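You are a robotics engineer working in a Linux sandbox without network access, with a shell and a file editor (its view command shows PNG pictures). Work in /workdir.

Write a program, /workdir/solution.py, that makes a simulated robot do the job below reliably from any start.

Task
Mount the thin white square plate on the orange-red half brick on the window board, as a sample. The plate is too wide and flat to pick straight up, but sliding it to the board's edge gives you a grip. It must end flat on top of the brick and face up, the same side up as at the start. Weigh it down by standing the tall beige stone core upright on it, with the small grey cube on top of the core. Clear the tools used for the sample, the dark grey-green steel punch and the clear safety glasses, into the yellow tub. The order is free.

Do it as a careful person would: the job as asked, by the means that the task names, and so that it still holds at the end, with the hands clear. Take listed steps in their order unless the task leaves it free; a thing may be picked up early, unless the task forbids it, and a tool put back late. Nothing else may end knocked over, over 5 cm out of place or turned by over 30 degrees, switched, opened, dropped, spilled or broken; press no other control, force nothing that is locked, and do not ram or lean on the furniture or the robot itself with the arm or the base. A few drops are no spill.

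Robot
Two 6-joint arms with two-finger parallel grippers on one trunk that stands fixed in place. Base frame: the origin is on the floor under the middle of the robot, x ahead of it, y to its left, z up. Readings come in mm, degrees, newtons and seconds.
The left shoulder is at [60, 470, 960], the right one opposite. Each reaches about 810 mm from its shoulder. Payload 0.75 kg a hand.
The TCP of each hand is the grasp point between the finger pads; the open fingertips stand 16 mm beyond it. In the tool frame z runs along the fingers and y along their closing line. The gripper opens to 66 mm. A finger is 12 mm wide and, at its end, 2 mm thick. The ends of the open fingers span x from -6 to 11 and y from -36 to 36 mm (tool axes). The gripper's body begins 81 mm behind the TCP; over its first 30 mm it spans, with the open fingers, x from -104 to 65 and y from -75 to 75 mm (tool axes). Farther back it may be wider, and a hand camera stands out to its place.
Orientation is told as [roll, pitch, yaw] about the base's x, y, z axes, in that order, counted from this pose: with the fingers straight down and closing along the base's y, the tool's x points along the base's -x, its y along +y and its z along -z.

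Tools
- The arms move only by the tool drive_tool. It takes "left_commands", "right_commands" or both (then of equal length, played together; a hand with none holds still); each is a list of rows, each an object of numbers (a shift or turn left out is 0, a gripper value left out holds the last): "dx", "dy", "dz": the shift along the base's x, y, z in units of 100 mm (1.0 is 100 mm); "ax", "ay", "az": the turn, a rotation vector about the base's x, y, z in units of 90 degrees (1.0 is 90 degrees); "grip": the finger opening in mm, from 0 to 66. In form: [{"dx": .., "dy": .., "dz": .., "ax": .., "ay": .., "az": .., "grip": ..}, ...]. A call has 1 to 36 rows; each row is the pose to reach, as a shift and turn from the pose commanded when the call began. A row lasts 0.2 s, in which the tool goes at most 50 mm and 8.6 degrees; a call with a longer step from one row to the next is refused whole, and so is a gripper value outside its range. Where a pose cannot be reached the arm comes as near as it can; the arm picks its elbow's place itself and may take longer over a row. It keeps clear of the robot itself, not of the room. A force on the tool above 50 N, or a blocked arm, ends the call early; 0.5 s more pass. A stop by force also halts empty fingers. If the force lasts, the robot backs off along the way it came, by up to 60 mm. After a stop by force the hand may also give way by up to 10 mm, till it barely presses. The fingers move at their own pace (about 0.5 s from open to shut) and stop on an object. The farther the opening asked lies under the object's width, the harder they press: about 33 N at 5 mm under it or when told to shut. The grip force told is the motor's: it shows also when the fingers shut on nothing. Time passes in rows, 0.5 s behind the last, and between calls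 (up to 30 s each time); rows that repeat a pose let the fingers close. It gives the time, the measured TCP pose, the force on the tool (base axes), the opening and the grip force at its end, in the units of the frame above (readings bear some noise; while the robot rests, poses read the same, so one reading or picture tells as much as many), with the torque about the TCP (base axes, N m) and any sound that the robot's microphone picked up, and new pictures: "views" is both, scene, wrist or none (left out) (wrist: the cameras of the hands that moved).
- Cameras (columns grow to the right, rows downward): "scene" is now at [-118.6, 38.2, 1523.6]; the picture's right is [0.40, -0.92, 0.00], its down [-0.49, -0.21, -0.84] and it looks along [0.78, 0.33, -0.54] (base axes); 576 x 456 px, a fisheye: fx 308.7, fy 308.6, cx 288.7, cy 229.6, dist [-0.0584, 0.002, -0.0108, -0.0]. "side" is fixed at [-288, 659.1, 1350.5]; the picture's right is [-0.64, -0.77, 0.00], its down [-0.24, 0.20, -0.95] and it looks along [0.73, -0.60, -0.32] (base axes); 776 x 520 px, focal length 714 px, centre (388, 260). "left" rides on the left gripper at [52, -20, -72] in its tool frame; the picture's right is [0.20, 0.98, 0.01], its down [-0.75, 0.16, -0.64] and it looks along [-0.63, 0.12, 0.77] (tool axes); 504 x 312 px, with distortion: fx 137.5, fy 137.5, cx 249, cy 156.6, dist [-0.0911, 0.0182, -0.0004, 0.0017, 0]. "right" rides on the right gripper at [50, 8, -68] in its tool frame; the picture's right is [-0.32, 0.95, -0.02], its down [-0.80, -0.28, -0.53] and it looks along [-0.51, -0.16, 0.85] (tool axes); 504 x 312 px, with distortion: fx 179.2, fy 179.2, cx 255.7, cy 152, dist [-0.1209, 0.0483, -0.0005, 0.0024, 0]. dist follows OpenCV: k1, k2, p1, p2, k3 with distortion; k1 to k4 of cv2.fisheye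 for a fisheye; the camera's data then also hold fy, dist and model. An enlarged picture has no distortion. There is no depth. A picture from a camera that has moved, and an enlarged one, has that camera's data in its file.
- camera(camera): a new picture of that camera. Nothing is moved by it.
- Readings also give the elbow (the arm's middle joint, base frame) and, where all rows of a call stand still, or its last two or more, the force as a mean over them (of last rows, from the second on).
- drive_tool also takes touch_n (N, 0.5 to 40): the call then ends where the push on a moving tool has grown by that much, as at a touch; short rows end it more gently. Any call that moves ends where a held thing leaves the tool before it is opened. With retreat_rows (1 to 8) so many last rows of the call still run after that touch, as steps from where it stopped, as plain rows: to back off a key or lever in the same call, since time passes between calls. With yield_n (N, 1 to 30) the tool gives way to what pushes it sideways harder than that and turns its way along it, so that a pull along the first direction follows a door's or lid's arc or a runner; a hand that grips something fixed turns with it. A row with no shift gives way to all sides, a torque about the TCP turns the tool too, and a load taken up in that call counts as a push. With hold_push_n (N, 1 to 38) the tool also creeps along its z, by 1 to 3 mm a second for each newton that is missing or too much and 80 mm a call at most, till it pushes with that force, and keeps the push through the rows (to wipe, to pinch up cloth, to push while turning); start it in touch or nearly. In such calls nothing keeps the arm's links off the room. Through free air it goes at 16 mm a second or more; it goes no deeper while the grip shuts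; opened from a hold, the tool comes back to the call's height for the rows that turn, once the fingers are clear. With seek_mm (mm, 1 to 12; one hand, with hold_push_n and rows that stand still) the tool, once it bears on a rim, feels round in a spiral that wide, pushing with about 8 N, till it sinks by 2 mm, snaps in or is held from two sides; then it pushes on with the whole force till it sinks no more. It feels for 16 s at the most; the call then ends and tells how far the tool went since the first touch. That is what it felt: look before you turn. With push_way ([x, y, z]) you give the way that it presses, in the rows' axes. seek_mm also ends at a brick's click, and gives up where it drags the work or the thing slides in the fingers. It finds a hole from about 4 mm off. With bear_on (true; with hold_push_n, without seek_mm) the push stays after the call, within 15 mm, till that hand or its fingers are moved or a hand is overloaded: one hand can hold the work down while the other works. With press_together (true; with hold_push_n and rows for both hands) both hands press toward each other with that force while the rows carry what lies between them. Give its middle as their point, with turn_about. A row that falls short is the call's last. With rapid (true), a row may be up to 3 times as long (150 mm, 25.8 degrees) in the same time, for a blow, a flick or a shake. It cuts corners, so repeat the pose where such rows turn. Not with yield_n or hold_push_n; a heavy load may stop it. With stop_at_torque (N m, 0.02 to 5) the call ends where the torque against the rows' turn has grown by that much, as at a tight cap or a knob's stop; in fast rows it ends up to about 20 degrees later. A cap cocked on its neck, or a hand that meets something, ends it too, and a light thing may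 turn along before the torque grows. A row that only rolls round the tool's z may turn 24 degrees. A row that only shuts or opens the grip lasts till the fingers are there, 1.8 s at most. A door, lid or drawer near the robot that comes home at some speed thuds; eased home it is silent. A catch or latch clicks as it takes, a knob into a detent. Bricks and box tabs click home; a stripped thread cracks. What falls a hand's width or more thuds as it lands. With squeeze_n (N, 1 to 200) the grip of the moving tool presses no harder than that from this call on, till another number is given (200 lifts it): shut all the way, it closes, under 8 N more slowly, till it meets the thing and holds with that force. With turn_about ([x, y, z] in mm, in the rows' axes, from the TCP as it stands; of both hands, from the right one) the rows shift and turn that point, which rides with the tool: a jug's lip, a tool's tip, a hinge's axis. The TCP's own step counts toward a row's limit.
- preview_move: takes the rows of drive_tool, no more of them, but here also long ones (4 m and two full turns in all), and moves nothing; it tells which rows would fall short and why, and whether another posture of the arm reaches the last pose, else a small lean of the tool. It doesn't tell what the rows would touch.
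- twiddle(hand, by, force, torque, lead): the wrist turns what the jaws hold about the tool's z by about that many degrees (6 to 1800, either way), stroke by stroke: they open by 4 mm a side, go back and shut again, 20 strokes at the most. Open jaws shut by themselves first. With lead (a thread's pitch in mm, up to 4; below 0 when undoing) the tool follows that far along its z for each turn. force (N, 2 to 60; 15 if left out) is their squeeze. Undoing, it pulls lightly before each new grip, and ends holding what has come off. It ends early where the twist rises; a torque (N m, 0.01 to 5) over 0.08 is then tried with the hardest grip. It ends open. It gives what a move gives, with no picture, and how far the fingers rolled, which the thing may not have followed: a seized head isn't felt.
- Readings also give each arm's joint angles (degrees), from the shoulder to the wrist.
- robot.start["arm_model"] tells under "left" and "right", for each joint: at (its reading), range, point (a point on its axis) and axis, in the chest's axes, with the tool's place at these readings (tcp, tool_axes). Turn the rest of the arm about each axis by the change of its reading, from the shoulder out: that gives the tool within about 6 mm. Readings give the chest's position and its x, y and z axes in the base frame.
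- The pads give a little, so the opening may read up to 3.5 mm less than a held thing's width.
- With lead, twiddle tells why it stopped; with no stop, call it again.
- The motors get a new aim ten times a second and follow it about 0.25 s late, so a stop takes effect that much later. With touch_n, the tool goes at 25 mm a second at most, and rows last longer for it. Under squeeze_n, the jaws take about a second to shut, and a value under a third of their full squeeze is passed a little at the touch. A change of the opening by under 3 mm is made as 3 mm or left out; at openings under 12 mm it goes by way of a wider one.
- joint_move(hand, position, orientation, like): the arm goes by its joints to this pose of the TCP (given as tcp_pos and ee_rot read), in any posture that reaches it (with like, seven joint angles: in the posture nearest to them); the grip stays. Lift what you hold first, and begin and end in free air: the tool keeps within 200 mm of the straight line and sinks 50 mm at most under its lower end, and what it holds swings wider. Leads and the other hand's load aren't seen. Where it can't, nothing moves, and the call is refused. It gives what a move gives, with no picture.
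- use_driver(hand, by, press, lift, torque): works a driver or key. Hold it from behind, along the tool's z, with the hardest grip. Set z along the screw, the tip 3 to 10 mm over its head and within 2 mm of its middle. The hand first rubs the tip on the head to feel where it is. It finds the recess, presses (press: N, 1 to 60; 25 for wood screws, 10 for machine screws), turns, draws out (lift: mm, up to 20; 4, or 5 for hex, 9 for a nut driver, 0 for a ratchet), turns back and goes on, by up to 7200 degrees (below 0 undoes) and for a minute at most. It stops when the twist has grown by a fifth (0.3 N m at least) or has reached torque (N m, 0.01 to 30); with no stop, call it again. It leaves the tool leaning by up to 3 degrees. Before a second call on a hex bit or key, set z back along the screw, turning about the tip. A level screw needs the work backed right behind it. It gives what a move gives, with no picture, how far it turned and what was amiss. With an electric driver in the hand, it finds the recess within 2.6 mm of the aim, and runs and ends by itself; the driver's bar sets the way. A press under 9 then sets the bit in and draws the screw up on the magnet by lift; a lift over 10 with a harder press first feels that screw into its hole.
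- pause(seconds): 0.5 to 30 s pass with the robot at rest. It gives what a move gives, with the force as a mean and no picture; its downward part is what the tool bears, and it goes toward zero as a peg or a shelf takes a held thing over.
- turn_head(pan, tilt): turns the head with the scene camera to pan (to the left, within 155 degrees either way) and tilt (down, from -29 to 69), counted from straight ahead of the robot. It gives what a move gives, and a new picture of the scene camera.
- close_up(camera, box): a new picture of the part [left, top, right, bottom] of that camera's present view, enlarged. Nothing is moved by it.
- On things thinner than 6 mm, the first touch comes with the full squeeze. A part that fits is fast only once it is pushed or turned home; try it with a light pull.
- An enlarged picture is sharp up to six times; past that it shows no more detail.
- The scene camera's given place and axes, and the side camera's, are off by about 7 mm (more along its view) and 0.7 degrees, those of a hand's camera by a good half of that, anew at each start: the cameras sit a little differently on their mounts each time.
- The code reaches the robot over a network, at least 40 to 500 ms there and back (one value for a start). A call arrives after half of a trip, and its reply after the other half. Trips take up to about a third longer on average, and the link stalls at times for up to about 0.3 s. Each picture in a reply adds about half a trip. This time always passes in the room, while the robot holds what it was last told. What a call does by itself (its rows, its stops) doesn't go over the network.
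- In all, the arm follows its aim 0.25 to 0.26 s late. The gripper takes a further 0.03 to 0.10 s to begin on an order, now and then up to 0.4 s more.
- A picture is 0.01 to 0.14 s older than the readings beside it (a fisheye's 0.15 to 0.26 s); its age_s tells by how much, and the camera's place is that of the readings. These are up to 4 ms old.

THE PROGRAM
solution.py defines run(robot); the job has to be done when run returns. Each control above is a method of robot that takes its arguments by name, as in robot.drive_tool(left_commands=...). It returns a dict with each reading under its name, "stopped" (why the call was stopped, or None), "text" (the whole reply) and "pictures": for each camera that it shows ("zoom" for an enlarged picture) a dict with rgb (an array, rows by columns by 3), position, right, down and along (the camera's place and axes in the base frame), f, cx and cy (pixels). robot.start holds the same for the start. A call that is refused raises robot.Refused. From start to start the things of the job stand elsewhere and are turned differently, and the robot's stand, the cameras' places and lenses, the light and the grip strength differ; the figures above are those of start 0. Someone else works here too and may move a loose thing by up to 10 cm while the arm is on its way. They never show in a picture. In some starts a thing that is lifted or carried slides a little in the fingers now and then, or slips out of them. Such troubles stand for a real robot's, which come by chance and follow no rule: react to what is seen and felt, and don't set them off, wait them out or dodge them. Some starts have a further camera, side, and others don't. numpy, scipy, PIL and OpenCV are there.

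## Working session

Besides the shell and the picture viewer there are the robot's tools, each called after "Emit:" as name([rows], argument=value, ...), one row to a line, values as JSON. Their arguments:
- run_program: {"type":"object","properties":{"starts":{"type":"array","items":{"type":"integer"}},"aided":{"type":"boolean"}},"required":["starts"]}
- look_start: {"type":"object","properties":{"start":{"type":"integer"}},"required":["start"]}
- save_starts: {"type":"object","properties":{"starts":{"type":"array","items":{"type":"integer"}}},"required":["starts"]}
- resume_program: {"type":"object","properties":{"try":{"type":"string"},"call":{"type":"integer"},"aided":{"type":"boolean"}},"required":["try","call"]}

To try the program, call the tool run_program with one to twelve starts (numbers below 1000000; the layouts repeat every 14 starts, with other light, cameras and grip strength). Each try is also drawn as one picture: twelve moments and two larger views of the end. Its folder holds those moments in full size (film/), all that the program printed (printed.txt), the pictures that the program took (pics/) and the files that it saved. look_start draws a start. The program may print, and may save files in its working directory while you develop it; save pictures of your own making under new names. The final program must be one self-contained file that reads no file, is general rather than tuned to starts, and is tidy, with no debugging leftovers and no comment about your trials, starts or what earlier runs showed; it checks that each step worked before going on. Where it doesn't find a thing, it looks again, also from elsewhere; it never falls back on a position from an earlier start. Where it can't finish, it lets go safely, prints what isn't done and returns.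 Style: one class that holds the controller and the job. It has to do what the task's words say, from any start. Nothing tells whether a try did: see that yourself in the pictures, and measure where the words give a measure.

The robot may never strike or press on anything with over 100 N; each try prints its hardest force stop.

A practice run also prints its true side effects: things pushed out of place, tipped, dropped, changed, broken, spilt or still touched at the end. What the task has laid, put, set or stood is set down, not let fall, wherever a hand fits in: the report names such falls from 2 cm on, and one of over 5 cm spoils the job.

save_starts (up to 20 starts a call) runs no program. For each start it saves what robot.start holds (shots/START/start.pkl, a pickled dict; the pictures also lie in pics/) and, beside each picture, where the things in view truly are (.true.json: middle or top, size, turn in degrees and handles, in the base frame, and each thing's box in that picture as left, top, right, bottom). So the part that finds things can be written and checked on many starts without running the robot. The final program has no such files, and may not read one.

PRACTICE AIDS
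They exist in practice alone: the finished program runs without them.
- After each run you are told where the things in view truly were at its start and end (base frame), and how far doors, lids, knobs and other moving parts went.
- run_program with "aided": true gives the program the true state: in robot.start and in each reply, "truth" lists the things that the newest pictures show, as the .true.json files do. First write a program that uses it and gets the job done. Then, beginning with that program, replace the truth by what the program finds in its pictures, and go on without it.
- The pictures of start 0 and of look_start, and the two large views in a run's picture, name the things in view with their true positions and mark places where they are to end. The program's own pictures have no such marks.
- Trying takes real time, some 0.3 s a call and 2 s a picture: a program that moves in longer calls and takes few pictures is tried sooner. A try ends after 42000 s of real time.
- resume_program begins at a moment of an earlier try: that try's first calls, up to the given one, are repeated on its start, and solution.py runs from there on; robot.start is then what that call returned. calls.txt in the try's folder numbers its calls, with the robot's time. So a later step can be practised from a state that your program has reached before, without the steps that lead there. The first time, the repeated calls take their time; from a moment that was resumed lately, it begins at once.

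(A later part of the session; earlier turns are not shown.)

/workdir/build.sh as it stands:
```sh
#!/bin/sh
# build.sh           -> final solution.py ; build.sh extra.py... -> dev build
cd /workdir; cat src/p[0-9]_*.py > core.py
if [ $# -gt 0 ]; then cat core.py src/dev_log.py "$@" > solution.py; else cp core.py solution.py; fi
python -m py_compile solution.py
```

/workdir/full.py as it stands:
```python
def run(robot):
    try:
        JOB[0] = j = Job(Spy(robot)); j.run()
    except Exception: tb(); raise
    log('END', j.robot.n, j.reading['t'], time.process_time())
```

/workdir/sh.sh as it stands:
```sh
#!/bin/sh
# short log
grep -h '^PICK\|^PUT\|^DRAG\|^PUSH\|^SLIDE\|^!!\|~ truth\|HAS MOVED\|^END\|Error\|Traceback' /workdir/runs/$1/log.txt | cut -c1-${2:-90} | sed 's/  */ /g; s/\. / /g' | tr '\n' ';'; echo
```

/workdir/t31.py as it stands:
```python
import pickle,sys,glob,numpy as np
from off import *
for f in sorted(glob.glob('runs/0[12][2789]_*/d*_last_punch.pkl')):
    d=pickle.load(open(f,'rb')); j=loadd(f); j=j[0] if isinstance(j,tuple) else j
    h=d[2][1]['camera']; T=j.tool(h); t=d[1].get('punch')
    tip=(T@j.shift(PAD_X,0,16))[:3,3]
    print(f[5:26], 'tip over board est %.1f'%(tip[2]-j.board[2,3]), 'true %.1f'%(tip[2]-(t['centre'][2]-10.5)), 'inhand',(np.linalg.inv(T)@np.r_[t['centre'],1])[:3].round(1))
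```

Emit:
resume_program(try="022_start27", call=218, aided=true)

```text
start 27: the program ran to its end; ended at 770 s after 78 calls; force stops 0; side effects: none; picture: runs/023_start27/film.png
truly, at the start (base frame, mm): safety glasses middle [353.0, 160.0, 889.0], turned 91.0 degrees; rinsing tub middle [402.0, 403.0, 935.0], turned -94.0 degrees; masonry punch middle [412.0, 207.0, 880.0], turned -90.0 degrees; blank face plate middle [476.0, 84.0, 874.0], turned -138.0 degrees; half brick middle [390.0, -51.0, 901.0], turned -84.0 degrees; stone core middle [543.0, -18.0, 942.0], turned 0.0 degrees; cement mortar cube middle [473.0, 234.0, 890.0], turned 119.0 degrees; yellow card middle [301.0, 510.0, 871.0], its own corners [[273.0, 534.0, 870.0], [279.0, 480.0, 870.0], [329.0, 485.0, 870.0], [323.0, 540.0, 870.0]], 100% lying open; scrap of red barrier tape middle [469.0, -161.0, 875.0], its own corners [[389.0, -164.0, 870.0], [407.0, -212.0, 874.0], [550.0, -159.0, 872.0], [533.0, -112.0, 870.0]], 81% lying open
truly, at the end (base frame, mm): safety glasses middle [424.0, 367.0, 940.0], turned 18.0 degrees; rinsing tub middle [408.0, 398.0, 935.0], turned -93.0 degrees; masonry punch middle [413.0, 401.0, 943.0], turned 33.0 degrees; blank face plate middle [392.0, -50.0, 936.0], turned -168.0 degrees; half brick middle [390.0, -51.0, 901.0], turned -84.0 degrees; stone core middle [543.0, -18.0, 942.0], turned 0.0 degrees; cement mortar cube middle [473.0, 234.0, 890.0], turned 119.0 degrees; laser level head middle [377.0, 652.0, 1025.0], turned to 0.0 degrees (shut 0.0, open 360.0); yellow card middle [301.0, 510.0, 871.0], its own corners [[273.0, 534.0, 870.0], [279.0, 480.0, 870.0], [329.0, 485.0, 870.0], [323.0, 540.0,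 870.0]], 100% lying open; laser level middle [372.0, 653.0, 990.0], turned -98.0 degrees; offcut of red cord middle [353.0, 766.0, 875.0]
truly, parts that move: laser level head turns from 0 (shut) to 360 (open) degrees: 0 at the start, 0 to 0 on the way, 0 at the end; front window left casement turns from 0 (shut) to 75 (open) degrees: 0 at the start, 0 to 0 on the way, 0 at the end; front window right casement turns from 0 (shut) to 75 (open) degrees: 0 at the start, 0 to 0 on the way, 0 at the end; laser level power button slides from 0 (shut) to 3 (open) mm: -0 at the start, -0 to -0 on the way, -0 at the end
```

```bash
cd /workdir && grep -v 'stops so far\|    ->\|^ look\|fingers' runs/023_start27/log.txt | grep -v '[rl] to' | cut -c1-140 | head -60; cd runs/023_start27; ls *last*jpg
```

```text
ADVANCE core cpu1
PUSH [28.  -5.1]
   9 t607 r* to [-28.2 259.1 108.5] err [-0.2 -0.5  5.5] rot 0.6 q [  62   28   65    0   87 -133] F [13 23  5] w 0.0
   10 t608 r* to [-28.2 259.1 108.5] err [-0.4 -0.7  2.5] rot 0.5 q [  62   28   65    0   86 -133] F [12 22  6] w 0.0
   11 t610 r* to [-28.2 259.1 108.5] err [ 0.  -0.1  2. ] rot 0.8 q [  62   28   65    0   86 -133] F [12 20  5] w 0.0
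   12 t611 r* to [-28.2 259.1  94.5] err [ 0.2  0.2 -7.9] rot 0.2 q [  62   29   68    0   83 -133] F [3 5 7] w 0.0
   13 t612 r* to [-28.2 259.1  85.5] err [-0.1 -0.3 -2. ] rot 0.2 q [  62   29   68    0   83 -133] F [2 4 8] w 0.0
   14 t614 r* to [-28.2 259.1  80.5] err [ 0.4  0.4 -1.1] rot 0.2 q [  62   30   69    0   82 -133] F [2 5 7] w 0.0
 last plate s:0.35 r:0.45
  ~ truth 17 plate moved [3. 0. 0.] tilt 0
   17 t618 r* to [-21.  256.9  80.5] err [0.1 1.  0.7] rot 0.2 q [  61   30   68    0   83 -134] F [-11 -20  -5] w 0.0
  ~ truth 18 plate moved [ 6. -1.  0.] tilt 0
   18 t620 r* to [-13.9 254.7  80.5] err [ 0.5 -0.1 -0.2] rot 0.1 q [  60   31   67    0   83 -135] F [-12 -19  -4] w 0.0
  ~ truth 19 plate moved [ 5. -1.  0.] tilt 0
   19 t621 r* to [ -6.7 252.5  80.5] err [-0.1  0.2  0.5] rot 0.2 q [  60   31   66    0   83 -136] F [-13 -20  -5] w 0.0
  ~ truth 20 plate moved [6. 0. 0.] tilt 0
   20 t622 r* to [  0.5 250.4  80.5] err [-0.3  0.3 -0.3] rot 0.2 q [  59   32   65    0   83 -136] F [-13 -20  -6] w 0.0
  ~ truth 21 plate moved [ 5. -1.  0.] tilt 0
   21 t624 r* to [  7.6 248.2  80.5] err [ 0.2 -0.4 -0.3] rot 0.2 q [  58   32   64    0   84 -137] F [-12 -20  -5] w 0.0
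   22 t626 r* to [ -1.  250.8 125.5] err [ 0.8 -0.4  6.6] rot 0.7 q [  59   30   57    0   92 -136] F [ -1  -3 -10] w 0.0
SURVEY 28 cpu28 tub[139 676  65]e[ 2  1 -1]0.54 bri[ 72 233  31]e[ 4  2 -1]0.34 pla[ 69 235  66]e[ 3  2 -1]0.73 cor[229 248  72]e[ 5  2 -1]0
PUSH [  0. -20.]
   35 t675 l* to [ 75.1 297.9 110. ] err [0.3 0.  0.5] rot 0.3 q [53 26 72  3 58 -8] F [ 2 -3  6] w 0.0
   36 t677 l* to [ 75.1 297.9  96. ] err [ 1.  -0.3  0.1] rot 0.4 q [53 26 74  3 56 -8] F [ 2 -3  6] w 0.0
   37 t678 l* to [ 75.1 297.9  87. ] err [0.2 0.4 0.4] rot 0.4 q [53 27 76  3 54 -8] F [0 0 6] w 0.0
   38 t679 l* to [ 75.1 297.9  82. ] err [ 0.  -0.1  0. ] rot 0.1 q [53 27 76  3 53 -9] F [ 2 -4  6] w 0.0
 last plate s:0.61 l:0.44
   41 t684 l* to [ 74.5 292.2  82. ] err [-1.6  0.4 -0.4] rot 0.2 q [54 28 75  3 53 -8] F [-11  18  -4] w 0.0
  ~ truth 42 plate moved [ 1. -3.  0.] tilt 0
   42 t685 l* to [ 73.8 286.4  82. ] err [-0.   0.2 -0.6] rot 0.2 q [54 29 73  3 54 -8] F [-12  17  -4] w 0.0
  ~ truth 43 plate moved [ 1. -5.  0.] tilt 0
   43 t686 l* to [ 73.2 280.6  82. ] err [ 0.2 -0.1 -0. ] rot 0.1 q [54 30 71  3 55 -7] F [-11  19  -4] w 0.0
  ~ truth 44 plate moved [ 2. -4.  0.] tilt 0
   44 t687 l* to [ 72.5 274.9  82. ] err [0.  0.3 0.1] rot 0.2 q [55 31 70  2 56 -7] F [-11  18  -4] w 0.0
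  ~ truth 45 plate moved [ 1. -5.  0.] tilt 0
   45 t689 l* to [ 71.8 269.1  82. ] err [-0.4 -0.1  0.2] rot 0.2 q [55 32 68  2 56 -6] F [-12  19  -4] w 0.0
   46 t691 l* to [ 72.9 278.  127. ] err [ 0.9 -0.   1. ] rot 0.2 q [55 29 64  2 63 -6] F [ 0 -2 -7] w 0.0
SURVEY 51 cpu52 tub[139 676  65]e[ 2  1 -1]0.54 bri[ 73 232  31]e[ 5  2 -1]0.43 pla[ 73 216  66]e[ 5  2 -1]0.80 cor[229 248  72]e[ 5  2 -1]0
PUSH [-1.8 15.6]
   60 t739 r* to [ 71.9 159.4 109.6] err [-1.   0.2 -1.4] rot 0.4 q [48 20 79 -7 71 35] F [2 3 7] w 0.0
   61 t741 r* to [ 71.9 159.4  95.6] err [ 0.9 -1.  -0.2] rot 0.4 q [48 21 81 -7 69 35] F [2 4 7] w 0.0
   62 t742 r* to [ 71.9 159.4  86.6] err [ 1.3 -0.7  0. ] rot 0.6 q [48 21 82 -7 68 36] F [2 4 8] w 0.0
   63 t743 r* to [ 71.9 159.4  81.6] err [ 0.8 -0.2 -0.6] rot 0.7 q [48 22 82 -7 67 36] F [3 2 7] w 0.0
 last plate s:0.64 r:0.55
   66 t748 r* to [ 71.9 164.4  81.6] err [-1.   1.9  1.2] rot 0.2 q [49 22 81 -7 67 36] F [-12 -16  -5] w 0.0
   67 t749 r* to [ 71.9 169.3  81.6] err [-0.3 -0.1  0.1] rot 0.2 q [49 22 81 -7 67 37] F [-12 -15  -4] w 0.0
  ~ truth 68 plate moved [0. 6. 0.] tilt 0
   68 t750 r* to [ 71.9 174.3  81.6] err [-0.2  0.5  0.3] rot 0.2 q [50 23 80 -8 67 37] F [-11 -16  -3] w 0.0
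  ~ truth 69 plate moved [0. 4. 0.] tilt 0
   69 t751 r* to [ 71.9 179.2  81.6] err [ 0.1 -0.1 -0.1] rot 0.2 q [50 24 79 -8 68 37] F [-12 -16  -4] w 0.0
  ~ truth 70 plate moved [0. 6. 0.] tilt 0
   70 t752 r* to [ 71.9 184.1  81.6] err [-0.2  0.6 -0.1] rot 0.2 q [51 24 78 -8 68 38] F [-12 -16  -4] w 0.0
   71 t755 r* to [ 71.9 175.1 126.6] err [ 0.4 -0.5  5. ] rot 0.7 q [50 21 73 -7 75 36] F [ -2  -2 -10] w 0.0
SURVEY 78 cpu83 tub[139 675  65]e[ 2  0 -1]0.54 bri[ 73 231  31]e[ 5  1 -1]0.41 pla[ 74 233  66]e[ 4  2 -1]0.80 cor[229 248  72]e[ 5  2 -1]0
d016_last_plate.jpg
d040_last_plate.jpg
d065_last_plate.jpg
```

```bash
cd /workdir; ./build.sh full.py
```

```text
(no output)
```

Emit:
run_program(starts=[29,30,31,33,36,37,39,40,41,42], aided=true)

```text
start 29: the program ran to its end; ended at 812 s after 346 calls; force stops 0; side effects: none; picture: runs/024_start29/film.png
truly, at the start (base frame, mm): safety glasses middle [396.0, 186.0, 884.0], turned 80.0 degrees; rinsing tub middle [529.0, 323.0, 930.0], turned -107.0 degrees; masonry punch middle [452.0, 172.0, 876.0], turned -92.0 degrees; blank face plate middle [405.0, 6.0, 870.0], turned 151.0 degrees; half brick middle [401.0, -122.0, 896.0], turned -1.0 degrees; stone core middle [521.0, -89.0, 938.0], turned -143.0 degrees; cement mortar cube middle [557.0, 64.0, 885.0], turned -24.0 degrees; scrap of red barrier tape middle [494.0, -219.0, 871.0], its own corners [[413.0, -211.0, 865.0], [425.0, -261.0, 869.0], [574.0, -227.0, 868.0], [563.0, -179.0, 865.0]], 81% lying open
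truly, at the end (base frame, mm): safety glasses middle [497.0, 308.0, 935.0], turned 100.0 degrees; rinsing tub middle [530.0, 322.0, 930.0], turned -108.0 degrees; masonry punch middle [532.0, 317.0, 939.0], turned -69.0 degrees; blank face plate middle [405.0, -124.0, 932.0], turned 135.0 degrees; half brick middle [401.0, -122.0, 896.0], turned -1.0 degrees; stone core middle [405.0, -121.0, 1009.0], turned 169.0 degrees; cement mortar cube middle [403.0, -120.0, 1101.0], turned -69.0 degrees; yellow card middle [414.0, 468.0, 866.0], its own corners [[390.0, 496.0, 865.0], [388.0, 441.0, 865.0], [438.0, 440.0, 865.0], [440.0, 495.0, 866.0]], 100% lying open; laser level power button middle [438.0, 619.0, 907.0], slid to -0.0 (shut 0.0, open 3.0); laser level middle [503.0, 601.0, 986.0], turned -105.0 degrees
truly, parts that move: laser level power button slides from 0 (shut) to 3 (open) mm: -0 at the start, -0 to -0 on the way, -0 at the end; laser level head turns from 0 (shut) to 360 (open) degrees: 0 at the start, 0 to 0 on the way, 0 at the end; front window right casement turns from 0 (shut) to 75 (open) degrees: 0 at the start, 0 to 0 on the way, 0 at the end; front window left casement turns from 0 (shut) to 75 (open) degrees: 0 at the start, 0 to 0 on the way, 0 at the end
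The job is done.

start 30: the program ran to its end; ended at 894 s after 343 calls; force stops 0; side effects: none; picture: runs/024_start30/film.png
truly, at the start (base frame, mm): safety glasses middle [384.0, 218.0, 876.0], turned -112.0 degrees; rinsing tub middle [515.0, 309.0, 922.0], turned -99.0 degrees; masonry punch middle [428.0, 149.0, 867.0], turned -112.0 degrees; blank face plate middle [489.0, -25.0, 862.0], turned -85.0 degrees; half brick middle [368.0, -117.0, 888.0], turned 167.0 degrees; stone core middle [475.0, -135.0, 929.0], turned -166.0 degrees; cement mortar cube middle [554.0, 79.0, 877.0], turned 101.0 degrees; scrap of red barrier tape middle [446.0, -229.0, 863.0], its own corners [[366.0, -217.0, 857.0], [375.0, -268.0, 861.0], [525.0, -242.0, 859.0], [518.0, -193.0, 857.0]], 81% lying open
truly, at the end (base frame, mm): safety glasses middle [545.0, 347.0, 927.0], turned 20.0 degrees; rinsing tub middle [519.0, 367.0, 922.0], turned -96.0 degrees; masonry punch middle [523.0, 370.0, 930.0], turned 33.0 degrees; blank face plate middle [374.0, -118.0, 923.0], turned -79.0 degrees; half brick middle [368.0, -117.0, 888.0], turned 167.0 degrees; stone core middle [370.0, -117.0, 1001.0], turned -171.0 degrees; cement mortar cube middle [366.0, -113.0, 1093.0], turned 32.0 degrees; yellow card middle [408.0, 461.0, 858.0], its own corners [[385.0, 490.0, 857.0], [381.0, 436.0, 857.0], [431.0, 432.0, 857.0], [435.0, 486.0, 857.0]], 100% lying open; laser level middle [505.0, 588.0, 978.0], turned -109.0 degrees
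truly, parts that move: laser level head turns from 0 (shut) to 360 (open) degrees: 0 at the start, 0 to 0 on the way, 0 at the end; laser level power button slides from 0 (shut) to 3 (open) mm: -0 at the start, -0 to -0 on the way, -0 at the end; front window left casement turns from 0 (shut) to 75 (open) degrees: 0 at the start, 0 to 0 on the way, 0 at the end; front window right casement turns from 0 (shut) to 75 (open) degrees: 0 at the start, 0 to 0 on the way, 0 at the end
Setback: something has been moved
The job is done.

start 31: the program ran to its end; ended at 1111 s after 364 calls; force stops 0; side effects: none; picture: runs/024_start31/film.png
truly, at the start (base frame, mm): safety glasses middle [314.0, 172.0, 893.0], turned 91.0 degrees; rinsing tub middle [406.0, 395.0, 939.0], turned 3.0 degrees; masonry punch middle [371.0, 212.0, 884.0], turned 87.0 degrees; blank face plate middle [327.0, 18.0, 878.0], turned -112.0 degrees; half brick middle [294.0, -121.0, 905.0], turned 82.0 degrees; stone core middle [448.0, -110.0, 946.0], turned 95.0 degrees; cement mortar cube middle [483.0, 123.0, 894.0], turned 103.0 degrees; yellow card middle [324.0, 476.0, 875.0], its own corners [[300.0, 504.0, 874.0], [298.0, 449.0, 874.0], [347.0, 447.0, 874.0], [350.0, 502.0, 874.0]], 100% lying open; long batten middle [182.0, -1026.0, 987.0], turned -92.0 degrees; front window right casement middle [603.0, 2.0, 1456.0], turned to 0.0 degrees (shut 0.0, open 75.0)
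truly, at the end (base frame, mm): safety glasses middle [440.0, 370.0, 944.0], turned -143.0 degrees; rinsing tub middle [414.0, 393.0, 939.0], turned 4.0 degrees; masonry punch middle [417.0, 397.0, 947.0], turned 51.0 degrees; blank face plate middle [295.0, -122.0, 940.0], turned -127.0 degrees; half brick middle [294.0, -121.0, 905.0], turned 82.0 degrees; stone core middle [295.0, -122.0, 1017.0], turned 97.0 degrees; cement mortar cube middle [291.0, -114.0, 1110.0], turned 20.0 degrees; yellow card middle [324.0, 476.0, 875.0], its own corners [[300.0, 504.0, 874.0], [298.0, 449.0, 874.0], [347.0, 447.0, 874.0], [350.0, 502.0, 874.0]], 100% lying open; laser level power button middle [350.0, 626.0, 916.0], slid to -0.0 (shut 0.0, open 3.0); laser level middle [415.0, 607.0, 994.0], turned -106.0 degrees; offcut of red cord middle [423.0, 703.0, 879.0]; scrap of red barrier tape middle [392.0, -212.0, 879.0], its own corners [[312.0, -204.0, 874.0], [323.0, -254.0, 878.0], [472.0, -222.0, 876.0], [462.0, -173.0, 874.0]], 81% lying open
truly, parts that move: front window right casement turns from 0 (shut) to 75 (open) degrees: 0 at the start, 0 to 0 on the way, 0 at the end; laser level head turns from 0 (shut) to 360 (open) degrees: 0 at the start, 0 to 0 on the way, 0 at the end; laser level power button slides from 0 (shut) to 3 (open) mm: -0 at the start, -0 to -0 on the way, -0 at the end; front window left casement turns from 0 (shut) to 75 (open) degrees: 0 at the start, 0 to 0 on the way, 0 at the end
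The job is done.

start 33: the program ran to its end; ended at 978 s after 347 calls; force stops 0; side effects: none; picture: runs/024_start33/film.png
truly, at the start (base frame, mm): safety glasses middle [285.0, 139.0, 889.0], turned -90.0 degrees; rinsing tub middle [403.0, 314.0, 936.0], turned -96.0 degrees; masonry punch middle [349.0, 145.0, 881.0], turned -91.0 degrees; blank face plate middle [411.0, -14.0, 875.0], turned -158.0 degrees; half brick middle [327.0, -129.0, 901.0], turned -177.0 degrees; stone core middle [416.0, -133.0, 943.0], turned -8.0 degrees; cement mortar cube middle [430.0, 83.0, 890.0], turned -95.0 degrees; laser level middle [351.0, 580.0, 991.0], turned -101.0 degrees; laser level power button middle [285.0, 594.0, 912.0], slid to -0.0 (shut 0.0, open 3.0); yellow card middle [272.0, 441.0, 871.0], its own corners [[246.0, 468.0, 871.0], [248.0, 413.0, 871.0], [298.0, 415.0, 871.0], [296.0, 470.0, 871.0]], 100% lying open; offcut of red cord middle [324.0, 697.0, 875.0]; front window left casement middle [569.0, 443.0, 1452.0], turned to 0.0 degrees (shut 0.0, open 75.0)
truly, at the end (base frame, mm): safety glasses middle [371.0, 299.0, 940.0], turned -76.0 degrees; rinsing tub middle [405.0, 313.0, 936.0], turned -96.0 degrees; masonry punch middle [407.0, 308.0, 944.0], turned -59.0 degrees; blank face plate middle [329.0, -122.0, 937.0], turned -163.0 degrees; half brick middle [328.0, -128.0, 901.0], turned -177.0 degrees; stone core middle [327.0, -124.0, 1014.0], turned 10.0 degrees; cement mortar cube middle [323.0, -120.0, 1107.0], turned -159.0 degrees; laser level head middle [356.0, 579.0, 1025.0], turned to 0.0 degrees (shut 0.0, open 360.0); laser level middle [351.0, 580.0, 991.0], turned -101.0 degrees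; yellow card middle [272.0, 441.0, 871.0], its own corners [[246.0, 468.0, 871.0], [248.0, 413.0, 871.0], [298.0, 415.0, 871.0], [296.0, 470.0, 871.0]], 100% lying open; offcut of red cord middle [324.0, 697.0, 875.0]; scrap of red barrier tape middle [399.0, -238.0, 876.0], its own corners [[318.0, -236.0, 871.0], [333.0, -285.0, 875.0], [479.0, -241.0, 873.0], [465.0, -193.0, 871.0]], 81% lying open
truly, parts that move: laser level power button slides from 0 (shut) to 3 (open) mm: -0 at the start, -0 to -0 on the way, -0 at the end; front window left casement turns from 0 (shut) to 75 (open) degrees: 0 at the start, 0 to 0 on the way, 0 at the end; laser level head turns from 0 (shut) to 360 (open) degrees: 0 at the start, 0 to 0 on the way, 0 at the end; front window right casement turns from 0 (shut) to 75 (open) degrees: 0 at the start, 0 to 0 on the way, 0 at the end
The job is done.

start 36: the program ran to its end; ended at 692 s after 277 calls; force stops 0; side effects: none; picture: runs/024_start36/film.png
truly, at the start (base frame, mm): safety glasses middle [312.0, 450.0, 877.0], turned 97.0 degrees; rinsing tub middle [451.0, 496.0, 923.0], turned -92.0 degrees; masonry punch middle [395.0, 318.0, 868.0], turned -68.0 degrees; blank face plate middle [383.0, 144.0, 862.0], turned -90.0 degrees; half brick middle [315.0, 29.0, 889.0], turned -3.0 degrees; stone core middle [401.0, 9.0, 930.0], turned 16.0 degrees; cement mortar cube middle [516.0, 210.0, 878.0], turned -92.0 degrees; long batten middle [182.0, -881.0, 971.0], turned -93.0 degrees
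truly, at the end (base frame, mm): safety glasses middle [429.0, 469.0, 928.0], turned 124.0 degrees; rinsing tub middle [451.0, 495.0, 923.0], turned -93.0 degrees; masonry punch middle [454.0, 492.0, 931.0], turned -41.0 degrees; blank face plate middle [310.0, 26.0, 924.0], turned -121.0 degrees; half brick middle [315.0, 29.0, 889.0], turned -3.0 degrees; stone core middle [312.0, 26.0, 1001.0], turned -7.0 degrees; cement mortar cube middle [311.0, 25.0, 1094.0], turned -122.0 degrees; yellow card middle [346.0, 618.0, 859.0], its own corners [[322.0, 647.0, 858.0], [319.0, 592.0, 858.0], [369.0, 590.0, 858.0], [372.0, 645.0, 858.0]], 100% lying open; laser level middle [439.0, 749.0, 978.0], turned -107.0 degrees
truly, parts that move: laser level head turns from 0 (shut) to 360 (open) degrees: 0 at the start, 0 to 0 on the way, 0 at the end; laser level power button slides from 0 (shut) to 3 (open) mm: -0 at the start, -0 to -0 on the way, -0 at the end; front window right casement turns from 0 (shut) to 75 (open) degrees: 0 at the start, 0 to 0 on the way, 0 at the end; front window left casement turns from 0 (shut) to 75 (open) degrees: 0 at the start, 0 to 0 on the way, 0 at the end
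The job is done.

start 37: the program ran to its end; ended at 972 s after 356 calls; force stops 0; side effects: none; picture: runs/024_start37/film.png
truly, at the start (base frame, mm): safety glasses middle [390.0, 250.0, 887.0], turned -81.0 degrees; rinsing tub middle [466.0, 430.0, 934.0], turned 19.0 degrees; masonry punch middle [451.0, 244.0, 879.0], turned -94.0 degrees; blank face plate middle [432.0, 59.0, 873.0], turned 109.0 degrees; half brick middle [426.0, -73.0, 899.0], turned 6.0 degrees; stone core middle [558.0, 11.0, 941.0], turned 61.0 degrees; cement mortar cube middle [530.0, 188.0, 888.0], turned 104.0 degrees; yellow card middle [363.0, 514.0, 869.0], its own corners [[336.0, 539.0, 869.0], [341.0, 484.0, 869.0], [391.0, 489.0, 869.0], [385.0, 544.0, 869.0]], 100% lying open
truly, at the end (base frame, mm): safety glasses middle [502.0, 442.0, 938.0], turned 77.0 degrees; rinsing tub middle [468.0, 436.0, 934.0], turned 20.0 degrees; masonry punch middle [465.0, 447.0, 945.0], turned -82.0 degrees; blank face plate middle [430.0, -71.0, 935.0], turned 102.0 degrees; half brick middle [426.0, -73.0, 899.0], turned 6.0 degrees; stone core middle [429.0, -73.0, 1012.0], turned -16.0 degrees; cement mortar cube middle [423.0, -68.0, 1105.0], turned 40.0 degrees; yellow card middle [363.0, 514.0, 869.0], its own corners [[336.0, 539.0, 869.0], [341.0, 484.0, 869.0], [391.0, 489.0, 869.0], [385.0, 544.0, 869.0]], 100% lying open; laser level middle [434.0, 657.0, 989.0], turned -98.0 degrees; offcut of red cord middle [368.0, 741.0, 873.0]
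truly, parts that move: laser level head turns from 0 (shut) to 360 (open) degrees: 0 at the start, 0 to 0 on the way, 0 at the end; laser level power button slides from 0 (shut) to 3 (open) mm: -0 at the start, -0 to -0 on the way, -0 at the end; front window left casement turns from 0 (shut) to 75 (open) degrees: 0 at the start, 0 to 0 on the way, 0 at the end; front window right casement turns from 0 (shut) to 75 (open) degrees: 0 at the start, 0 to 0 on the way, 0 at the end
Setback: something is in the left hand's way
The job is done.

start 39: the program ran to its end; ended at 957 s after 382 calls; force stops 0; side effects: none; picture: runs/024_start39/film.png
truly, at the start (base frame, mm): safety glasses middle [387.0, 214.0, 881.0], turned -96.0 degrees; rinsing tub middle [507.0, 363.0, 927.0], turned -88.0 degrees; masonry punch middle [471.0, 137.0, 872.0], turned 84.0 degrees; blank face plate middle [526.0, -28.0, 866.0], turned 109.0 degrees; half brick middle [391.0, -89.0, 893.0], turned -110.0 degrees; stone core middle [549.0, -125.0, 934.0], turned -117.0 degrees; cement mortar cube middle [550.0, 83.0, 882.0], turned 172.0 degrees; long batten middle [227.0, -1020.0, 974.0], turned -94.0 degrees
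truly, at the end (base frame, mm): safety glasses middle [532.0, 326.0, 932.0], turned 29.0 degrees; rinsing tub middle [511.0, 356.0, 927.0], turned -86.0 degrees; masonry punch middle [515.0, 361.0, 935.0], turned 36.0 degrees; blank face plate middle [390.0, -87.0, 928.0], turned 106.0 degrees; half brick middle [391.0, -89.0, 893.0], turned -110.0 degrees; stone core middle [391.0, -88.0, 1005.0], turned -156.0 degrees; cement mortar cube middle [388.0, -83.0, 1098.0], turned 21.0 degrees; yellow card middle [419.0, 476.0, 863.0], its own corners [[396.0, 505.0, 862.0], [392.0, 450.0, 862.0], [442.0, 447.0, 862.0], [446.0, 501.0, 862.0]], 100% lying open; laser level middle [514.0, 604.0, 982.0], turned -108.0 degrees
truly, parts that move: laser level head turns from 0 (shut) to 360 (open) degrees: 0 at the start, 0 to 0 on the way, 0 at the end; laser level power button slides from 0 (shut) to 3 (open) mm: -0 at the start, -0 to -0 on the way, -0 at the end; front window right casement turns from 0 (shut) to 75 (open) degrees: 0 at the start, 0 to 0 on the way, 0 at the end; front window left casement turns from 0 (shut) to 75 (open) degrees: 0 at the start, 0 to 0 on the way, 0 at the end
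Setback: something is in the right hand's way
Setback: something is in the right hand's way
Setback: the left arm was stopped: stopped in row 11 (left hand): the held thing left the tool; the commanded pose is now the measured one
The job is done.

start 40: the program ran to its end; ended at 1018 s after 390 calls; force stops 0; side effects: none; picture: runs/024_start40/film.png
truly, at the start (base frame, mm): safety glasses middle [364.0, 93.0, 881.0], turned 96.0 degrees; rinsing tub middle [507.0, 348.0, 927.0], turned -109.0 degrees; masonry punch middle [432.0, 142.0, 873.0], turned -81.0 degrees; blank face plate middle [492.0, -38.0, 867.0], turned -10.0 degrees; half brick middle [401.0, -154.0, 893.0], turned 75.0 degrees; stone core middle [517.0, -176.0, 935.0], turned 109.0 degrees; cement mortar cube middle [505.0, 189.0, 882.0], turned 150.0 degrees; scrap of red barrier tape middle [434.0, -249.0, 868.0], its own corners [[355.0, -236.0, 862.0], [363.0, -287.0, 866.0], [514.0, -262.0, 864.0], [506.0, -213.0, 862.0]], 81% lying open
truly, at the end (base frame, mm): safety glasses middle [518.0, 309.0, 932.0], turned -26.0 degrees; rinsing tub middle [507.0, 343.0, 927.0], turned -107.0 degrees; masonry punch middle [518.0, 346.0, 938.0], turned -160.0 degrees; blank face plate middle [402.0, -155.0, 929.0], turned -37.0 degrees; half brick middle [401.0, -154.0, 893.0], turned 75.0 degrees; stone core middle [403.0, -156.0, 1006.0], turned 104.0 degrees; cement mortar cube middle [402.0, -156.0, 1098.0], turned 90.0 degrees; yellow card middle [398.0, 442.0, 863.0], its own corners [[375.0, 471.0, 862.0], [371.0, 416.0, 862.0], [421.0, 412.0, 862.0], [425.0, 467.0, 862.0]], 100% lying open; laser level middle [495.0, 569.0, 983.0], turned -109.0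 degrees
truly, parts that move: laser level head turns from 0 (shut) to 360 (open) degrees: 0 at the start, 0 to 0 on the way, 0 at the end; laser level power button slides from 0 (shut) to 3 (open) mm: -0 at the start, -0 to -0 on the way, -0 at the end; front window left casement turns from 0 (shut) to 75 (open) degrees: 0 at the start, 0 to 0 on the way, 0 at the end; front window right casement turns from 0 (shut) to 75 (open) degrees: 0 at the start, 0 to 0 on the way, 0 at the end
Setback: the right arm was stopped: stopped in row 7 (right hand): the held thing left the tool; the commanded pose is now the measured one
The job is done.

start 41: the program ran to its end; ended at 913 s after 380 calls; force stops 0; side effects: none; picture: runs/024_start41/film.png
truly, at the start (base frame, mm): safety glasses middle [353.0, 160.0, 889.0], turned 91.0 degrees; rinsing tub middle [402.0, 403.0, 935.0], turned -94.0 degrees; masonry punch middle [412.0, 207.0, 880.0], turned -90.0 degrees; blank face plate middle [476.0, 84.0, 874.0], turned -138.0 degrees; half brick middle [390.0, -51.0, 901.0], turned -84.0 degrees; stone core middle [543.0, -18.0, 942.0], turned 0.0 degrees; cement mortar cube middle [473.0, 234.0, 890.0], turned 119.0 degrees; yellow card middle [301.0, 510.0, 871.0], its own corners [[273.0, 534.0, 870.0], [279.0, 480.0, 870.0], [329.0, 485.0, 870.0], [323.0, 540.0, 870.0]], 100% lying open; scrap of red barrier tape middle [469.0, -161.0, 875.0], its own corners [[389.0, -164.0, 870.0], [407.0, -212.0, 874.0], [550.0, -159.0, 872.0], [533.0, -112.0, 870.0]], 81% lying open
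truly, at the end (base frame, mm): safety glasses middle [425.0, 368.0, 940.0], turned -160.0 degrees; rinsing tub middle [400.0, 393.0, 935.0], turned -91.0 degrees; masonry punch middle [405.0, 395.0, 943.0], turned 40.0 degrees; blank face plate middle [391.0, -50.0, 936.0], turned -151.0 degrees; half brick middle [390.0, -51.0, 901.0], turned -84.0 degrees; stone core middle [392.0, -51.0, 1013.0], turned -47.0 degrees; cement mortar cube middle [390.0, -50.0, 1106.0], turned 29.0 degrees; yellow card middle [301.0, 510.0, 871.0], its own corners [[273.0, 534.0, 870.0], [279.0, 480.0, 870.0], [329.0, 485.0, 870.0], [323.0, 540.0, 870.0]], 100% lying open; laser level middle [372.0, 653.0, 990.0], turned -98.0 degrees; offcut of red cord middle [353.0, 766.0, 875.0]
truly, parts that move: laser level head turns from 0 (shut) to 360 (open) degrees: 0 at the start, 0 to 0 on the way, 0 at the end; laser level power button slides from 0 (shut) to 3 (open) mm: -0 at the start, -0 to -0 on the way, -0 at the end; front window right casement turns from 0 (shut) to 75 (open) degrees: 0 at the start, 0 to 0 on the way, 0 at the end; front window left casement turns from 0 (shut) to 75 (open) degrees: 0 at the start, 0 to 0 on the way, 0 at the end
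Setback: the left arm was stopped: stopped in row 6 (left hand): the held thing left the tool; the commanded pose is now the measured one
The job is done.

start 42: the program ran to its end; ended at 1489 s after 514 calls; force stops 0; side effects: none; picture: runs/024_start42/film.png
truly, at the start (base frame, mm): safety glasses middle [344.0, 154.0, 880.0], turned 96.0 degrees; rinsing tub middle [445.0, 423.0, 926.0], turned 28.0 degrees; masonry punch middle [404.0, 220.0, 871.0], turned -83.0 degrees; blank face plate middle [518.0, 65.0, 865.0], turned -113.0 degrees; half brick middle [387.0, -49.0, 892.0], turned 11.0 degrees; stone core middle [559.0, -54.0, 933.0], turned 47.0 degrees; cement mortar cube middle [481.0, 289.0, 881.0], turned 73.0 degrees; yellow card middle [314.0, 513.0, 862.0], its own corners [[286.0, 537.0, 861.0], [293.0, 483.0, 861.0], [342.0, 489.0, 861.0], [336.0, 543.0, 861.0]], 100% lying open
truly, at the end (base frame, mm): safety glasses middle [448.0, 425.0, 924.0], turned -130.0 degrees; rinsing tub middle [445.0, 423.0, 926.0], turned 28.0 degrees; masonry punch middle [381.0, 173.0, 871.0], turned -93.0 degrees; blank face plate middle [518.0, 65.0, 865.0], turned -113.0 degrees; half brick middle [387.0, -49.0, 892.0], turned 11.0 degrees; stone core middle [559.0, -54.0, 933.0], turned 47.0 degrees; cement mortar cube middle [481.0, 289.0, 881.0], turned 73.0 degrees; laser level head middle [389.0, 657.0, 1016.0], turned to 0.0 degrees (shut 0.0, open 360.0); yellow card middle [314.0, 513.0, 862.0], its own corners [[286.0, 537.0, 861.0], [293.0, 483.0, 861.0], [342.0, 489.0, 861.0], [336.0, 543.0, 861.0]], 100% lying open; laser level power button middle [317.0, 666.0, 903.0], slid to -0.0 (shut 0.0, open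 3.0); laser level middle [384.0, 657.0, 981.0], turned -97.0 degrees; offcut of red cord middle [323.0, 763.0, 866.0]
truly, parts that move: laser level head turns from 0 (shut) to 360 (open) degrees: 0 at the start, 0 to 0 on the way, 0 at the end; laser level power button slides from 0 (shut) to 3 (open) mm: -0 at the start, -0 to -0 on the way, -0 at the end; front window right casement turns from 0 (shut) to 75 (open) degrees: 0 at the start, 0 to 0 on the way, 0 at the end; front window left casement turns from 0 (shut) to 75 (open) degrees: 0 at the start, 0 to 0 on the way, 0 at the end
Setback: the left arm was stopped: stopped in row 7 (left hand): the held thing left the tool; the commanded pose is now the measured one
Setback: the left arm was stopped: stopped in row 8 (left hand): the held thing left the tool; the commanded pose is now the measured one
Setback: the plate has no clear way to the edge
Setback: the plate has no clear way to the edge
Setback: the plate has no clear way to the edge
Setback: the plate has no clear way to the edge
Setback: the plate has no clear way to the edge
Setback: the plate has no clear way to the edge
Setback: the plate has no clear way to the edge
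Setback: the plate has no clear way to the edge
Setback: the plate has no clear way to the edge
Setback: the plate has no clear way to the edge
Setback: the plate has no clear way to the edge
Setback: the plate has no clear way to the edge
Not in place: punch, plate, core, cube.
```

```bash
cd /workdir; for r in 42 37 39 40 41; do echo == $r; ./sh.sh 024_start$r 75; done
```

```text
== 42
PICK punch left b97 l30;!! SETBACK in advance the left arm was stopped: stopped in row 7 (left hand;PICK punch left b103 l30;!! SETBACK in advance the left arm was stopped: stopped in row 8 (left hand;PICK glasses left b96 l20;PUT glasses tub;PICK punch left b-73 l20;PUT punch board;PICK punch left b-84 l25;PUT punch board;PICK punch left b-83 l30;PUT punch board;PICK punch left b96 l15;PUT punch board;PICK punch left b-93 l15;PUT punch board;PICK punch left b86 l20;PUT punch board;PICK punch left b87 l30;PUT punch board;PICK punch left b-93 l15;PUT punch board;PICK punch left b-94 l35;PUT punch board;PICK punch left b86 l20;PUT punch board;!! SETBACK in advance the plate has no clear way to the edge;!! SETBACK in advance the plate has no clear way to the edge;!! SETBACK in advance the plate has no clear way to the edge;!! SETBACK in advance the plate has no clear way to the edge;!! SETBACK in advance the plate has no clear way to the edge;!! SETBACK in advance the plate has no clear way to the edge;!! SETBACK in advance the plate has no clear way to the edge;!! SETBACK in advance the plate has no clear way to the edge;!! SETBACK in advance the plate has no clear way to the edge;!! SETBACK in advance the plate has no clear way to the edge;!! SETBACK in advance the plate has no clear way to the edge;!! SETBACK in advance the plate has no clear way to the edge;END 514 1265.5 734.548765769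;
== 37
PICK punch left b-93 l15; ~ truth 64 punch moved [ 26 -16 0.] tilt 0; ~ truth 66 punch moved [ 2 -2 0.] tilt 0; ~ truth 69 punch moved [ 3 -3 0.] tilt 0; ~ truth 73 glasses moved [-3 0 0.] tilt 0; ~ truth 73 punch moved [-7 0 0.] tilt 60;!! SETBACK in take_hold something is in the left hand's way;PICK punch left b-94 l25;PUT punch tub;PICK glasses left b98 l35;PUT glasses tub; ~ truth 181 tub moved [0 4 0.] tilt 0; ~ truth 181 punch moved [ 2 2 -1.] tilt 69;DRAG [-22.1 -3.3 -41.8 -6.5]; ~ truth 205 plate moved [-40 -6 0.] tilt 0; ~ truth 206 plate moved [-3 2 0.] tilt 0;PICK plate left b-24 l76; ~ truth 226 plate moved [ 5 -2 11.] tilt 10;PUT plate brick;PUSH [19.6 -4.3]; ~ truth 267 plate moved [ 5 -1 0.] tilt 0; ~ truth 268 plate moved [ 5 -1 0.] tilt 0; ~ truth 269 plate moved [ 5 -1 0.] tilt 0; ~ truth 270 plate moved [4 0 0.] tilt 0;PICK core left b-20 l60;PUT core plate;PICK cube left b16 l50;PUT cube core;END 356 969.9 345.115074266;
== 39
PICK punch left b-97 l25;PUT punch tub; ~ truth 90 tub moved [2 1 0.] tilt 0;PICK glasses left b83 l30;PUT glasses tub; ~ truth 149 tub moved [ 2 -5 2.] tilt 2; ~ truth 149 punch moved [ 2 -4 2.] tilt 48; ~ truth 150 glasses moved [ 1 -3 0.] tilt 90; ~ truth 150 tub moved [ 0 -2 -2.] tilt 0; ~ truth 150 punch moved [ 0 -2 -2.] tilt 48;DRAG [ -72.6 51.2 -161.2 95.8]; ~ truth 171 plate moved [-160 91 0.] tilt 0; ~ truth 172 plate moved [-4 2 0.] tilt 0; ~ truth 173 plate moved [-2 1 0.] tilt 0;PICK plate left b-30 l73; ~ truth 192 plate moved [ 6 -3 9.] tilt 9;PUT plate brick;PUSH [26.2 -8.4]; ~ truth 231 plate moved [ 3 -1 0.] tilt 0; ~ truth 232 plate moved [ 6 -2 0.] tilt 0; ~ truth 233 plate moved [ 6 -2 0.] tilt 0; ~ truth 234 plate moved [ 5 -1 0.] tilt 0; ~ truth 235 plate moved [ 5 -2 0.] tilt 0;PICK core right b10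 l60;PUT core plate;!! SETBACK in feel something is in the right hand's way;PUT core plate; ~ truth 289 plate moved [-3 1 0.] tilt 0;!! SETBACK in feel something is in the right hand's way;PUT core plate;PICK cube left b-8 l50;PUT cube core;!! SETBACK in put the left arm was stopped: stopped in row 11 (left hand): ;PICK cube left b-25 l55; ~ truth 361 cube moved [1 4 0.] tilt 0;PUT cube core;END 382 956.4 403.391279512;
== 40
PICK punch left b-80 l35;PUT punch tub;PICK glasses left b-84 l30;PUT glasses tub; ~ truth 148 tub moved [ 0 -4 2.] tilt 2; ~ truth 148 punch moved [ 1 -6 2.] tilt 46;DRAG [-126.4 18 -158.4 19.7]; ~ truth 171 plate moved [-161 19 0.] tilt 0;PICK plate right b35 l67; ~ truth 192 plate moved [8 6 9.] tilt 9;PUT plate brick;PUSH [21.1 -1.8]; ~ truth 234 plate moved [6 0 0.] tilt 0; ~ truth 239 plate moved [ 4 -1 0.] tilt 0; ~ truth 240 plate moved [ 6 -1 0.] tilt 0; ~ truth 241 plate moved [ 4 -1 0.] tilt 0;PICK core right b0 l50;PUT core plate;PICK cube left b61 l30;PUT cube board;PICK cube right b15 l35;PUT cube core;!! SETBACK in put the right arm was stopped: stopped in row 7 (right hand):;PICK cube right b13 l30;PUT cube core;END 390 1017.0 429.030392499;
== 41
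PICK punch left b91 l5;PUT punch board;PICK punch left b66 l10; ~ truth 101 punch moved [-2 1 2.] tilt 48;PUT punch tub; ~ truth 127 tub moved [-2 -3 0.] tilt 0;PICK glasses left b-88 l20;PUT glasses tub;!! SETBACK in put the left arm was stopped: stopped in row 6 (left hand): t;PICK glasses left b90 l25;PUT glasses tub; ~ truth 206 tub moved [ 1 -6 0.] tilt 0; ~ truth 206 punch moved [ 1 -5 0.] tilt 71;DRAG [ -50.7 6 -155.5 7.5]; ~ truth 230 plate moved [-153 8 0.] tilt 0; ~ truth 231 plate moved [-3 0 0.] tilt 0;PICK plate left b-4 l70; ~ truth 251 plate moved [ 7 -3 9.] tilt 8;PUT plate brick;PUSH [25.5 -4.6]; ~ truth 291 plate moved [ 5 -1 0.] tilt 0; ~ truth 295 plate moved [3 0 0.] tilt 0; ~ truth 296 plate moved [ 7 -1 0.] tilt 0; ~ truth 297 plate moved [ 5 -1 0.] tilt 0; ~ truth 298 plate moved [ 5 -1 0.] tilt 0;PICK core right b20 l60;PUT core plate;PICK cube left b28 l45;PUT cube core;END 380 912.7 411.184924862;
```

```bash
cd /workdir && for r in 42 39 40 41; do echo == $r; grep -B7 -A4 '^  # .*left the tool' runs/024_start$r/log.txt | grep -v 'stops so far\|    ->\|^ look\|SETBACK' | cut -c1-150; done; sed -i "s#runs/0\[12\]\[2789\]_\*#runs/024_*#" t31.py; python t31.py
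```

```text
== 42
   65 t213 l* to [ 97.4 452.1  61.7] err [0.4 0.3 3.8] rot 1.2 q [ 47  39  62 -17 103 143] F [ 16 -18   2] w 40.0
   66 t215 l* to [ 97.4 452.1  61.7] err [0.5 0.3 1.9] rot 1.3 q [ 47  39  62 -17 102 144] F [ 15 -16   1] w 40.0
   67 t216 l* to [ 97.4 459.1  49.6] err [-0.8 -0.5 -1.5] rot 1.1 q [ 47  39  66 -17  99 144] F [ 17 -19  -1] w 40.0
   68 t218 l* to [ 97.3 470.1  30.5] err [-0.4  0.1 -1.4] rot 1.1 q [ 46  38  71 -17  95 145] F [ 16 -17  -2] w 40.0
   69 t220 l* to [ 97.3 476.1  20.1] err [ 0.2 -1.   0.4] rot 1.3 q [ 46  38  73 -18  93 145] F [ 15 -17  -2] w 40.0
 last punch s:0.34 l:0.23
   72 fingers 0 -> 23.5 force 21.0
  # 73 stopped in row 7 (left hand): the held thing left the tool; the commanded pose is now the measured one
   75 fingers 0 -> 0.0 force 16.2
   76 t236 l to [-117.2  770.4  286.6] err [-0.2  0.4 -0.5] rot 0.3 q [  0 -44 108   0 116  70] F [ 7 -2  8] w 0.0
SURVEY 80 cpu84 tub[160 687  65]e[ 0 -5  2]0.67 bri[ 50 230  31]e[1 1 2]0.57 pla[188 326   4]e[-4 -2  3]0.73 cor[214 206  72]e[-6  1  3]0.56 pun[ 96 4
--
   88 t273 l* to [100.4 455.8  61.7] err [-1.  -0.8  3.8] rot 1.3 q [ 46  40  60 -16 105 147] F [ 18 -19   0] w 40.0
   89 t274 l* to [100.4 455.8  61.7] err [0.3 0.  2.6] rot 1.5 q [ 46  40  60 -16 104 147] F [ 16 -18   2] w 40.0
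   90 t276 l* to [ 99.7 462.8  49.6] err [ 0.   0.1 -1.9] rot 1.2 q [ 45  40  64 -16 101 148] F [ 18 -19  -1] w 40.0
   91 t278 l* to [ 98.5 473.7  30.5] err [ 0.7  0.1 -1. ] rot 1.2 q [ 45  39  69 -15  97 148] F [ 16 -18   0] w 40.0
   92 t280 l* to [ 97.9 479.7  20.1] err [-0.2 -0.2 -0.2] rot 1.2 q [ 44  38  72 -16  94 149] F [ 17 -16  -4] w 40.0
 last punch s:0.36 l:0.23
   95 fingers 0 -> 23.5 force 21.0
  # 96 stopped in row 8 (left hand): the held thing left the tool; the commanded pose is now the measured one
   98 fingers 0 -> 0.0 force 16.0
   99 t295 l to [-117.2  770.4  286.6] err [ 0.8 -0.7 -0.3] rot 0.2 q [  1 -44 108   0 116  71] F [ 6 -2  9] w 0.0
SURVEY 103 cpu115 tub[160 687  65]e[ 0 -5  2]0.67 bri[ 50 230  31]e[1 1 2]0.57 pla[188 326   4]e[-4 -2  3]0.73 cor[214 206  72]e[-5  1  3]0.56 pun[ 81
== 39
   333 t855 l* to [181.6 417.7  48.9] err [-0.6 -1.2 -1.3] rot 0.3 q [ 49  35  81 -57  36  80] F [-14  14   3] w 61.9
   334 t856 l* to [198.4 416.8  34.7] err [0.5 0.9 0.5] rot 0.3 q [ 47  39  78 -56  35  78] F [-15  14   3] w 61.9
   335 t857 l* to [207.6 416.3  27. ] err [ 0.1 -0.8  0.1] rot 0.3 q [ 47  41  75 -56  35  78] F [-15  13   2] w 61.9
 last cube s:0.35 l:0.44
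   338 fingers 0 -> 39.5 force 21.8
   339 t863 l* to [207.6 416.3  67. ] err [ 1.1 -0.6 -1.5] rot 0.4 q [ 47  38  73 -50  38  71] F [  0  -1 -11] w 39.5
PUT cube core
  # 340 heard: thud | stopped in row 11 (left hand): the held thing left the tool; the commanded pose is now the measured one
   342 fingers 0 -> 0.0 force 16.9
   343 t874 l to [-224.5  775.9  287.7] err [-0.6 -0.3  0.1] rot 0.2 q [ -1 -45 108   0 116  69] F [ 7 -1  8] w 0.0
SURVEY 347 cpu369 tub[145 684  65]e[ 9 -8  0]0.61 bri[ 56 232  31]e[ 3 -7  0]0.40 pla[ 56 234  66]e[ 5 -6  1]0.48 cor[ 55 233 144]e[ 2 -7  1]0.63 cub[
== 40
   333 t883 r* to [ 86.5 384.7  56.3] err [ 0.9 -0.3  0.3] rot 0.4 q [ 63  38  67 -31  53  61] F [ -9 -18   1] w 61.9
   334 t884 r* to [ 98.2 389.3  38.2] err [-0.7  0.2 -0.5] rot 0.6 q [ 62  41  65 -31  52  60] F [-11 -21   0] w 61.9
   335 t886 r* to [104.6 391.9  28.4] err [ 0.2 -0.2  0.2] rot 0.6 q [ 62  43  63 -31  51  60] F [-11 -22   1] w 61.9
 last cube s:0.35 r:0.62
   338 fingers 0 -> 39.3 force 23.3
   339 t893 r* to [104.6 391.9  68.4] err [ 2.  -0.3  6. ] rot 1.0 q [ 62  40  60 -29  57  57] F [  0   1 -10] w 39.3
PUT cube core
  # 340 stopped in row 7 (right hand): the held thing left the tool; the commanded pose is now the measured one
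   342 fingers 0 -> 0.0 force 12.4
   343 t906 r to [-143.8   26.   309.3] err [ 0.7 -0.  -0.4] rot 0.2 q [ 62 -35 100   0 105  71] F [ 6  7 11] w 0.0
   344 t909 r to [-116.9 -134.1  288.7] err [-0.4  0.8  0.1] rot 0.3 q [  1 -45 108   0 117  71] F [ 7  3 10] w 0.0
== 41
   143 t358 l* to [ 63.5 510.8  56.5] err [ 0.6  0.2 -0.3] rot 0.2 q [ 32   3 115  21  52 -67] F [ 2 -1  7] w 50.8
   144 t360 l* to [ 63.  503.3  35.9] err [-0.4 -1.   0.1] rot 0.2 q [ 34   6 116  21  48 -67] F [3 0 6] w 50.8
   145 t361 l* to [ 62.7 499.2  24.6] err [-0.4  0.6 -0.7] rot 0.2 q [ 34   8 116  22  46 -68] F [ 3 -1  8] w 50.8
 last glasses s:0.41 l:0.33
   148 fingers 0 -> 36.3 force 12.4
   149 t368 l* to [ 62.7 499.2  64.6] err [ 0.5 -0.1  1.2] rot 0.3 q [ 34   4 112  20  53 -64] F [  0   0 -10] w 36.3
PUT glasses tub
  # 150 stopped in row 6 (left hand): the held thing left the tool; the commanded pose is now the measured one
   152 fingers 0 -> 0.0 force 25.8
   153 t381 l to [-100.2  777.8  280.1] err [0.6 0.4 0. ] rot 0.2 q [  2 -45 108   0 116  72] F [ 7 -1  8] w 0.0
SURVEY 157 cpu162 tub[129 682  65]e[-1  1  0]0.57 bri[ 72 236  31]e[1 1 0]0.47 pla[173 360   4]e[0 1 0]0.74 cor[230 252  72]e[4 2 0]0.59 gla[ 68 470  
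024_start29/d070_last tip over board est 5.4 true 5.4 inhand [-14.    8.4  14.9]
024_start30/d084_last tip over board est 5.6 true 4.4 inhand [-7.3  5.3 14.5]
024_start31/d069_last tip over board est 4.0 true 4.1 inhand [-12.7   2.9  13.4]
024_start33/d070_last tip over board est 3.5 true 2.3 inhand [-13.5   3.4  14.6]
024_start36/d069_last tip over board est 5.1 true 6.1 inhand [-8.3  2.8 17.1]
024_start37/d092_last tip over board est 4.1 true 6.0 inhand [7.9 1.8 8.5]
024_start39/d068_last tip over board est 3.6 true 4.3 inhand [-5.4 -5.4 12.9]
024_start40/d069_last tip over board est 5.3 true 4.1 inhand [ 4.7 -1.4  6.6]
024_start41/d067_last tip over board est 3.8 true 4.1 inhand [-7.1 -0.5 10.5]
024_start41/d100_last tip over board est 2.6 true 2.9 inhand [-7.8 -0.3 10.1]
024_start42/d071_last tip over board est 5.3 true 8.2 inhand [-10.5   0.8  20.6]
024_start42/d094_last tip over board est 4.7 true 7.6 inhand [-9.7 -0.1 19.4]
024_start42/d162_last tip over board est 5.0 true 7.9 inhand [16.3 -0.   8.3]
024_start42/d194_last tip over board est 4.4 true 7.3 inhand [14.1 -0.6  7. ]
024_start42/d226_last tip over board est 5.5 true 8.4 inhand [12.4 -1.7  7.9]
024_start42/d258_last tip over board est 4.0 true 6.9 inhand [-8.6 -0.4 15.2]
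024_start42/d291_last tip over board est 4.4 true 7.3 inhand [15.2 -1.3  9.3]
024_start42/d324_last tip over board est 3.9 true 6.8 inhand [-11.5   0.3  17.2]
024_start42/d357_last tip over board est 5.4 true 8.3 inhand [-8.7 -0.1 19.9]
024_start42/d391_last tip over board est 3.9 true 6.8 inhand [13.9  0.1  9.1]
024_start42/d424_last tip over board est 5.7 true 8.6 inhand [12.  -1.5  7.1]
024_start42/d457_last tip over board est 3.1 true 6.0 inhand [-10.6   0.6  16. ]
```

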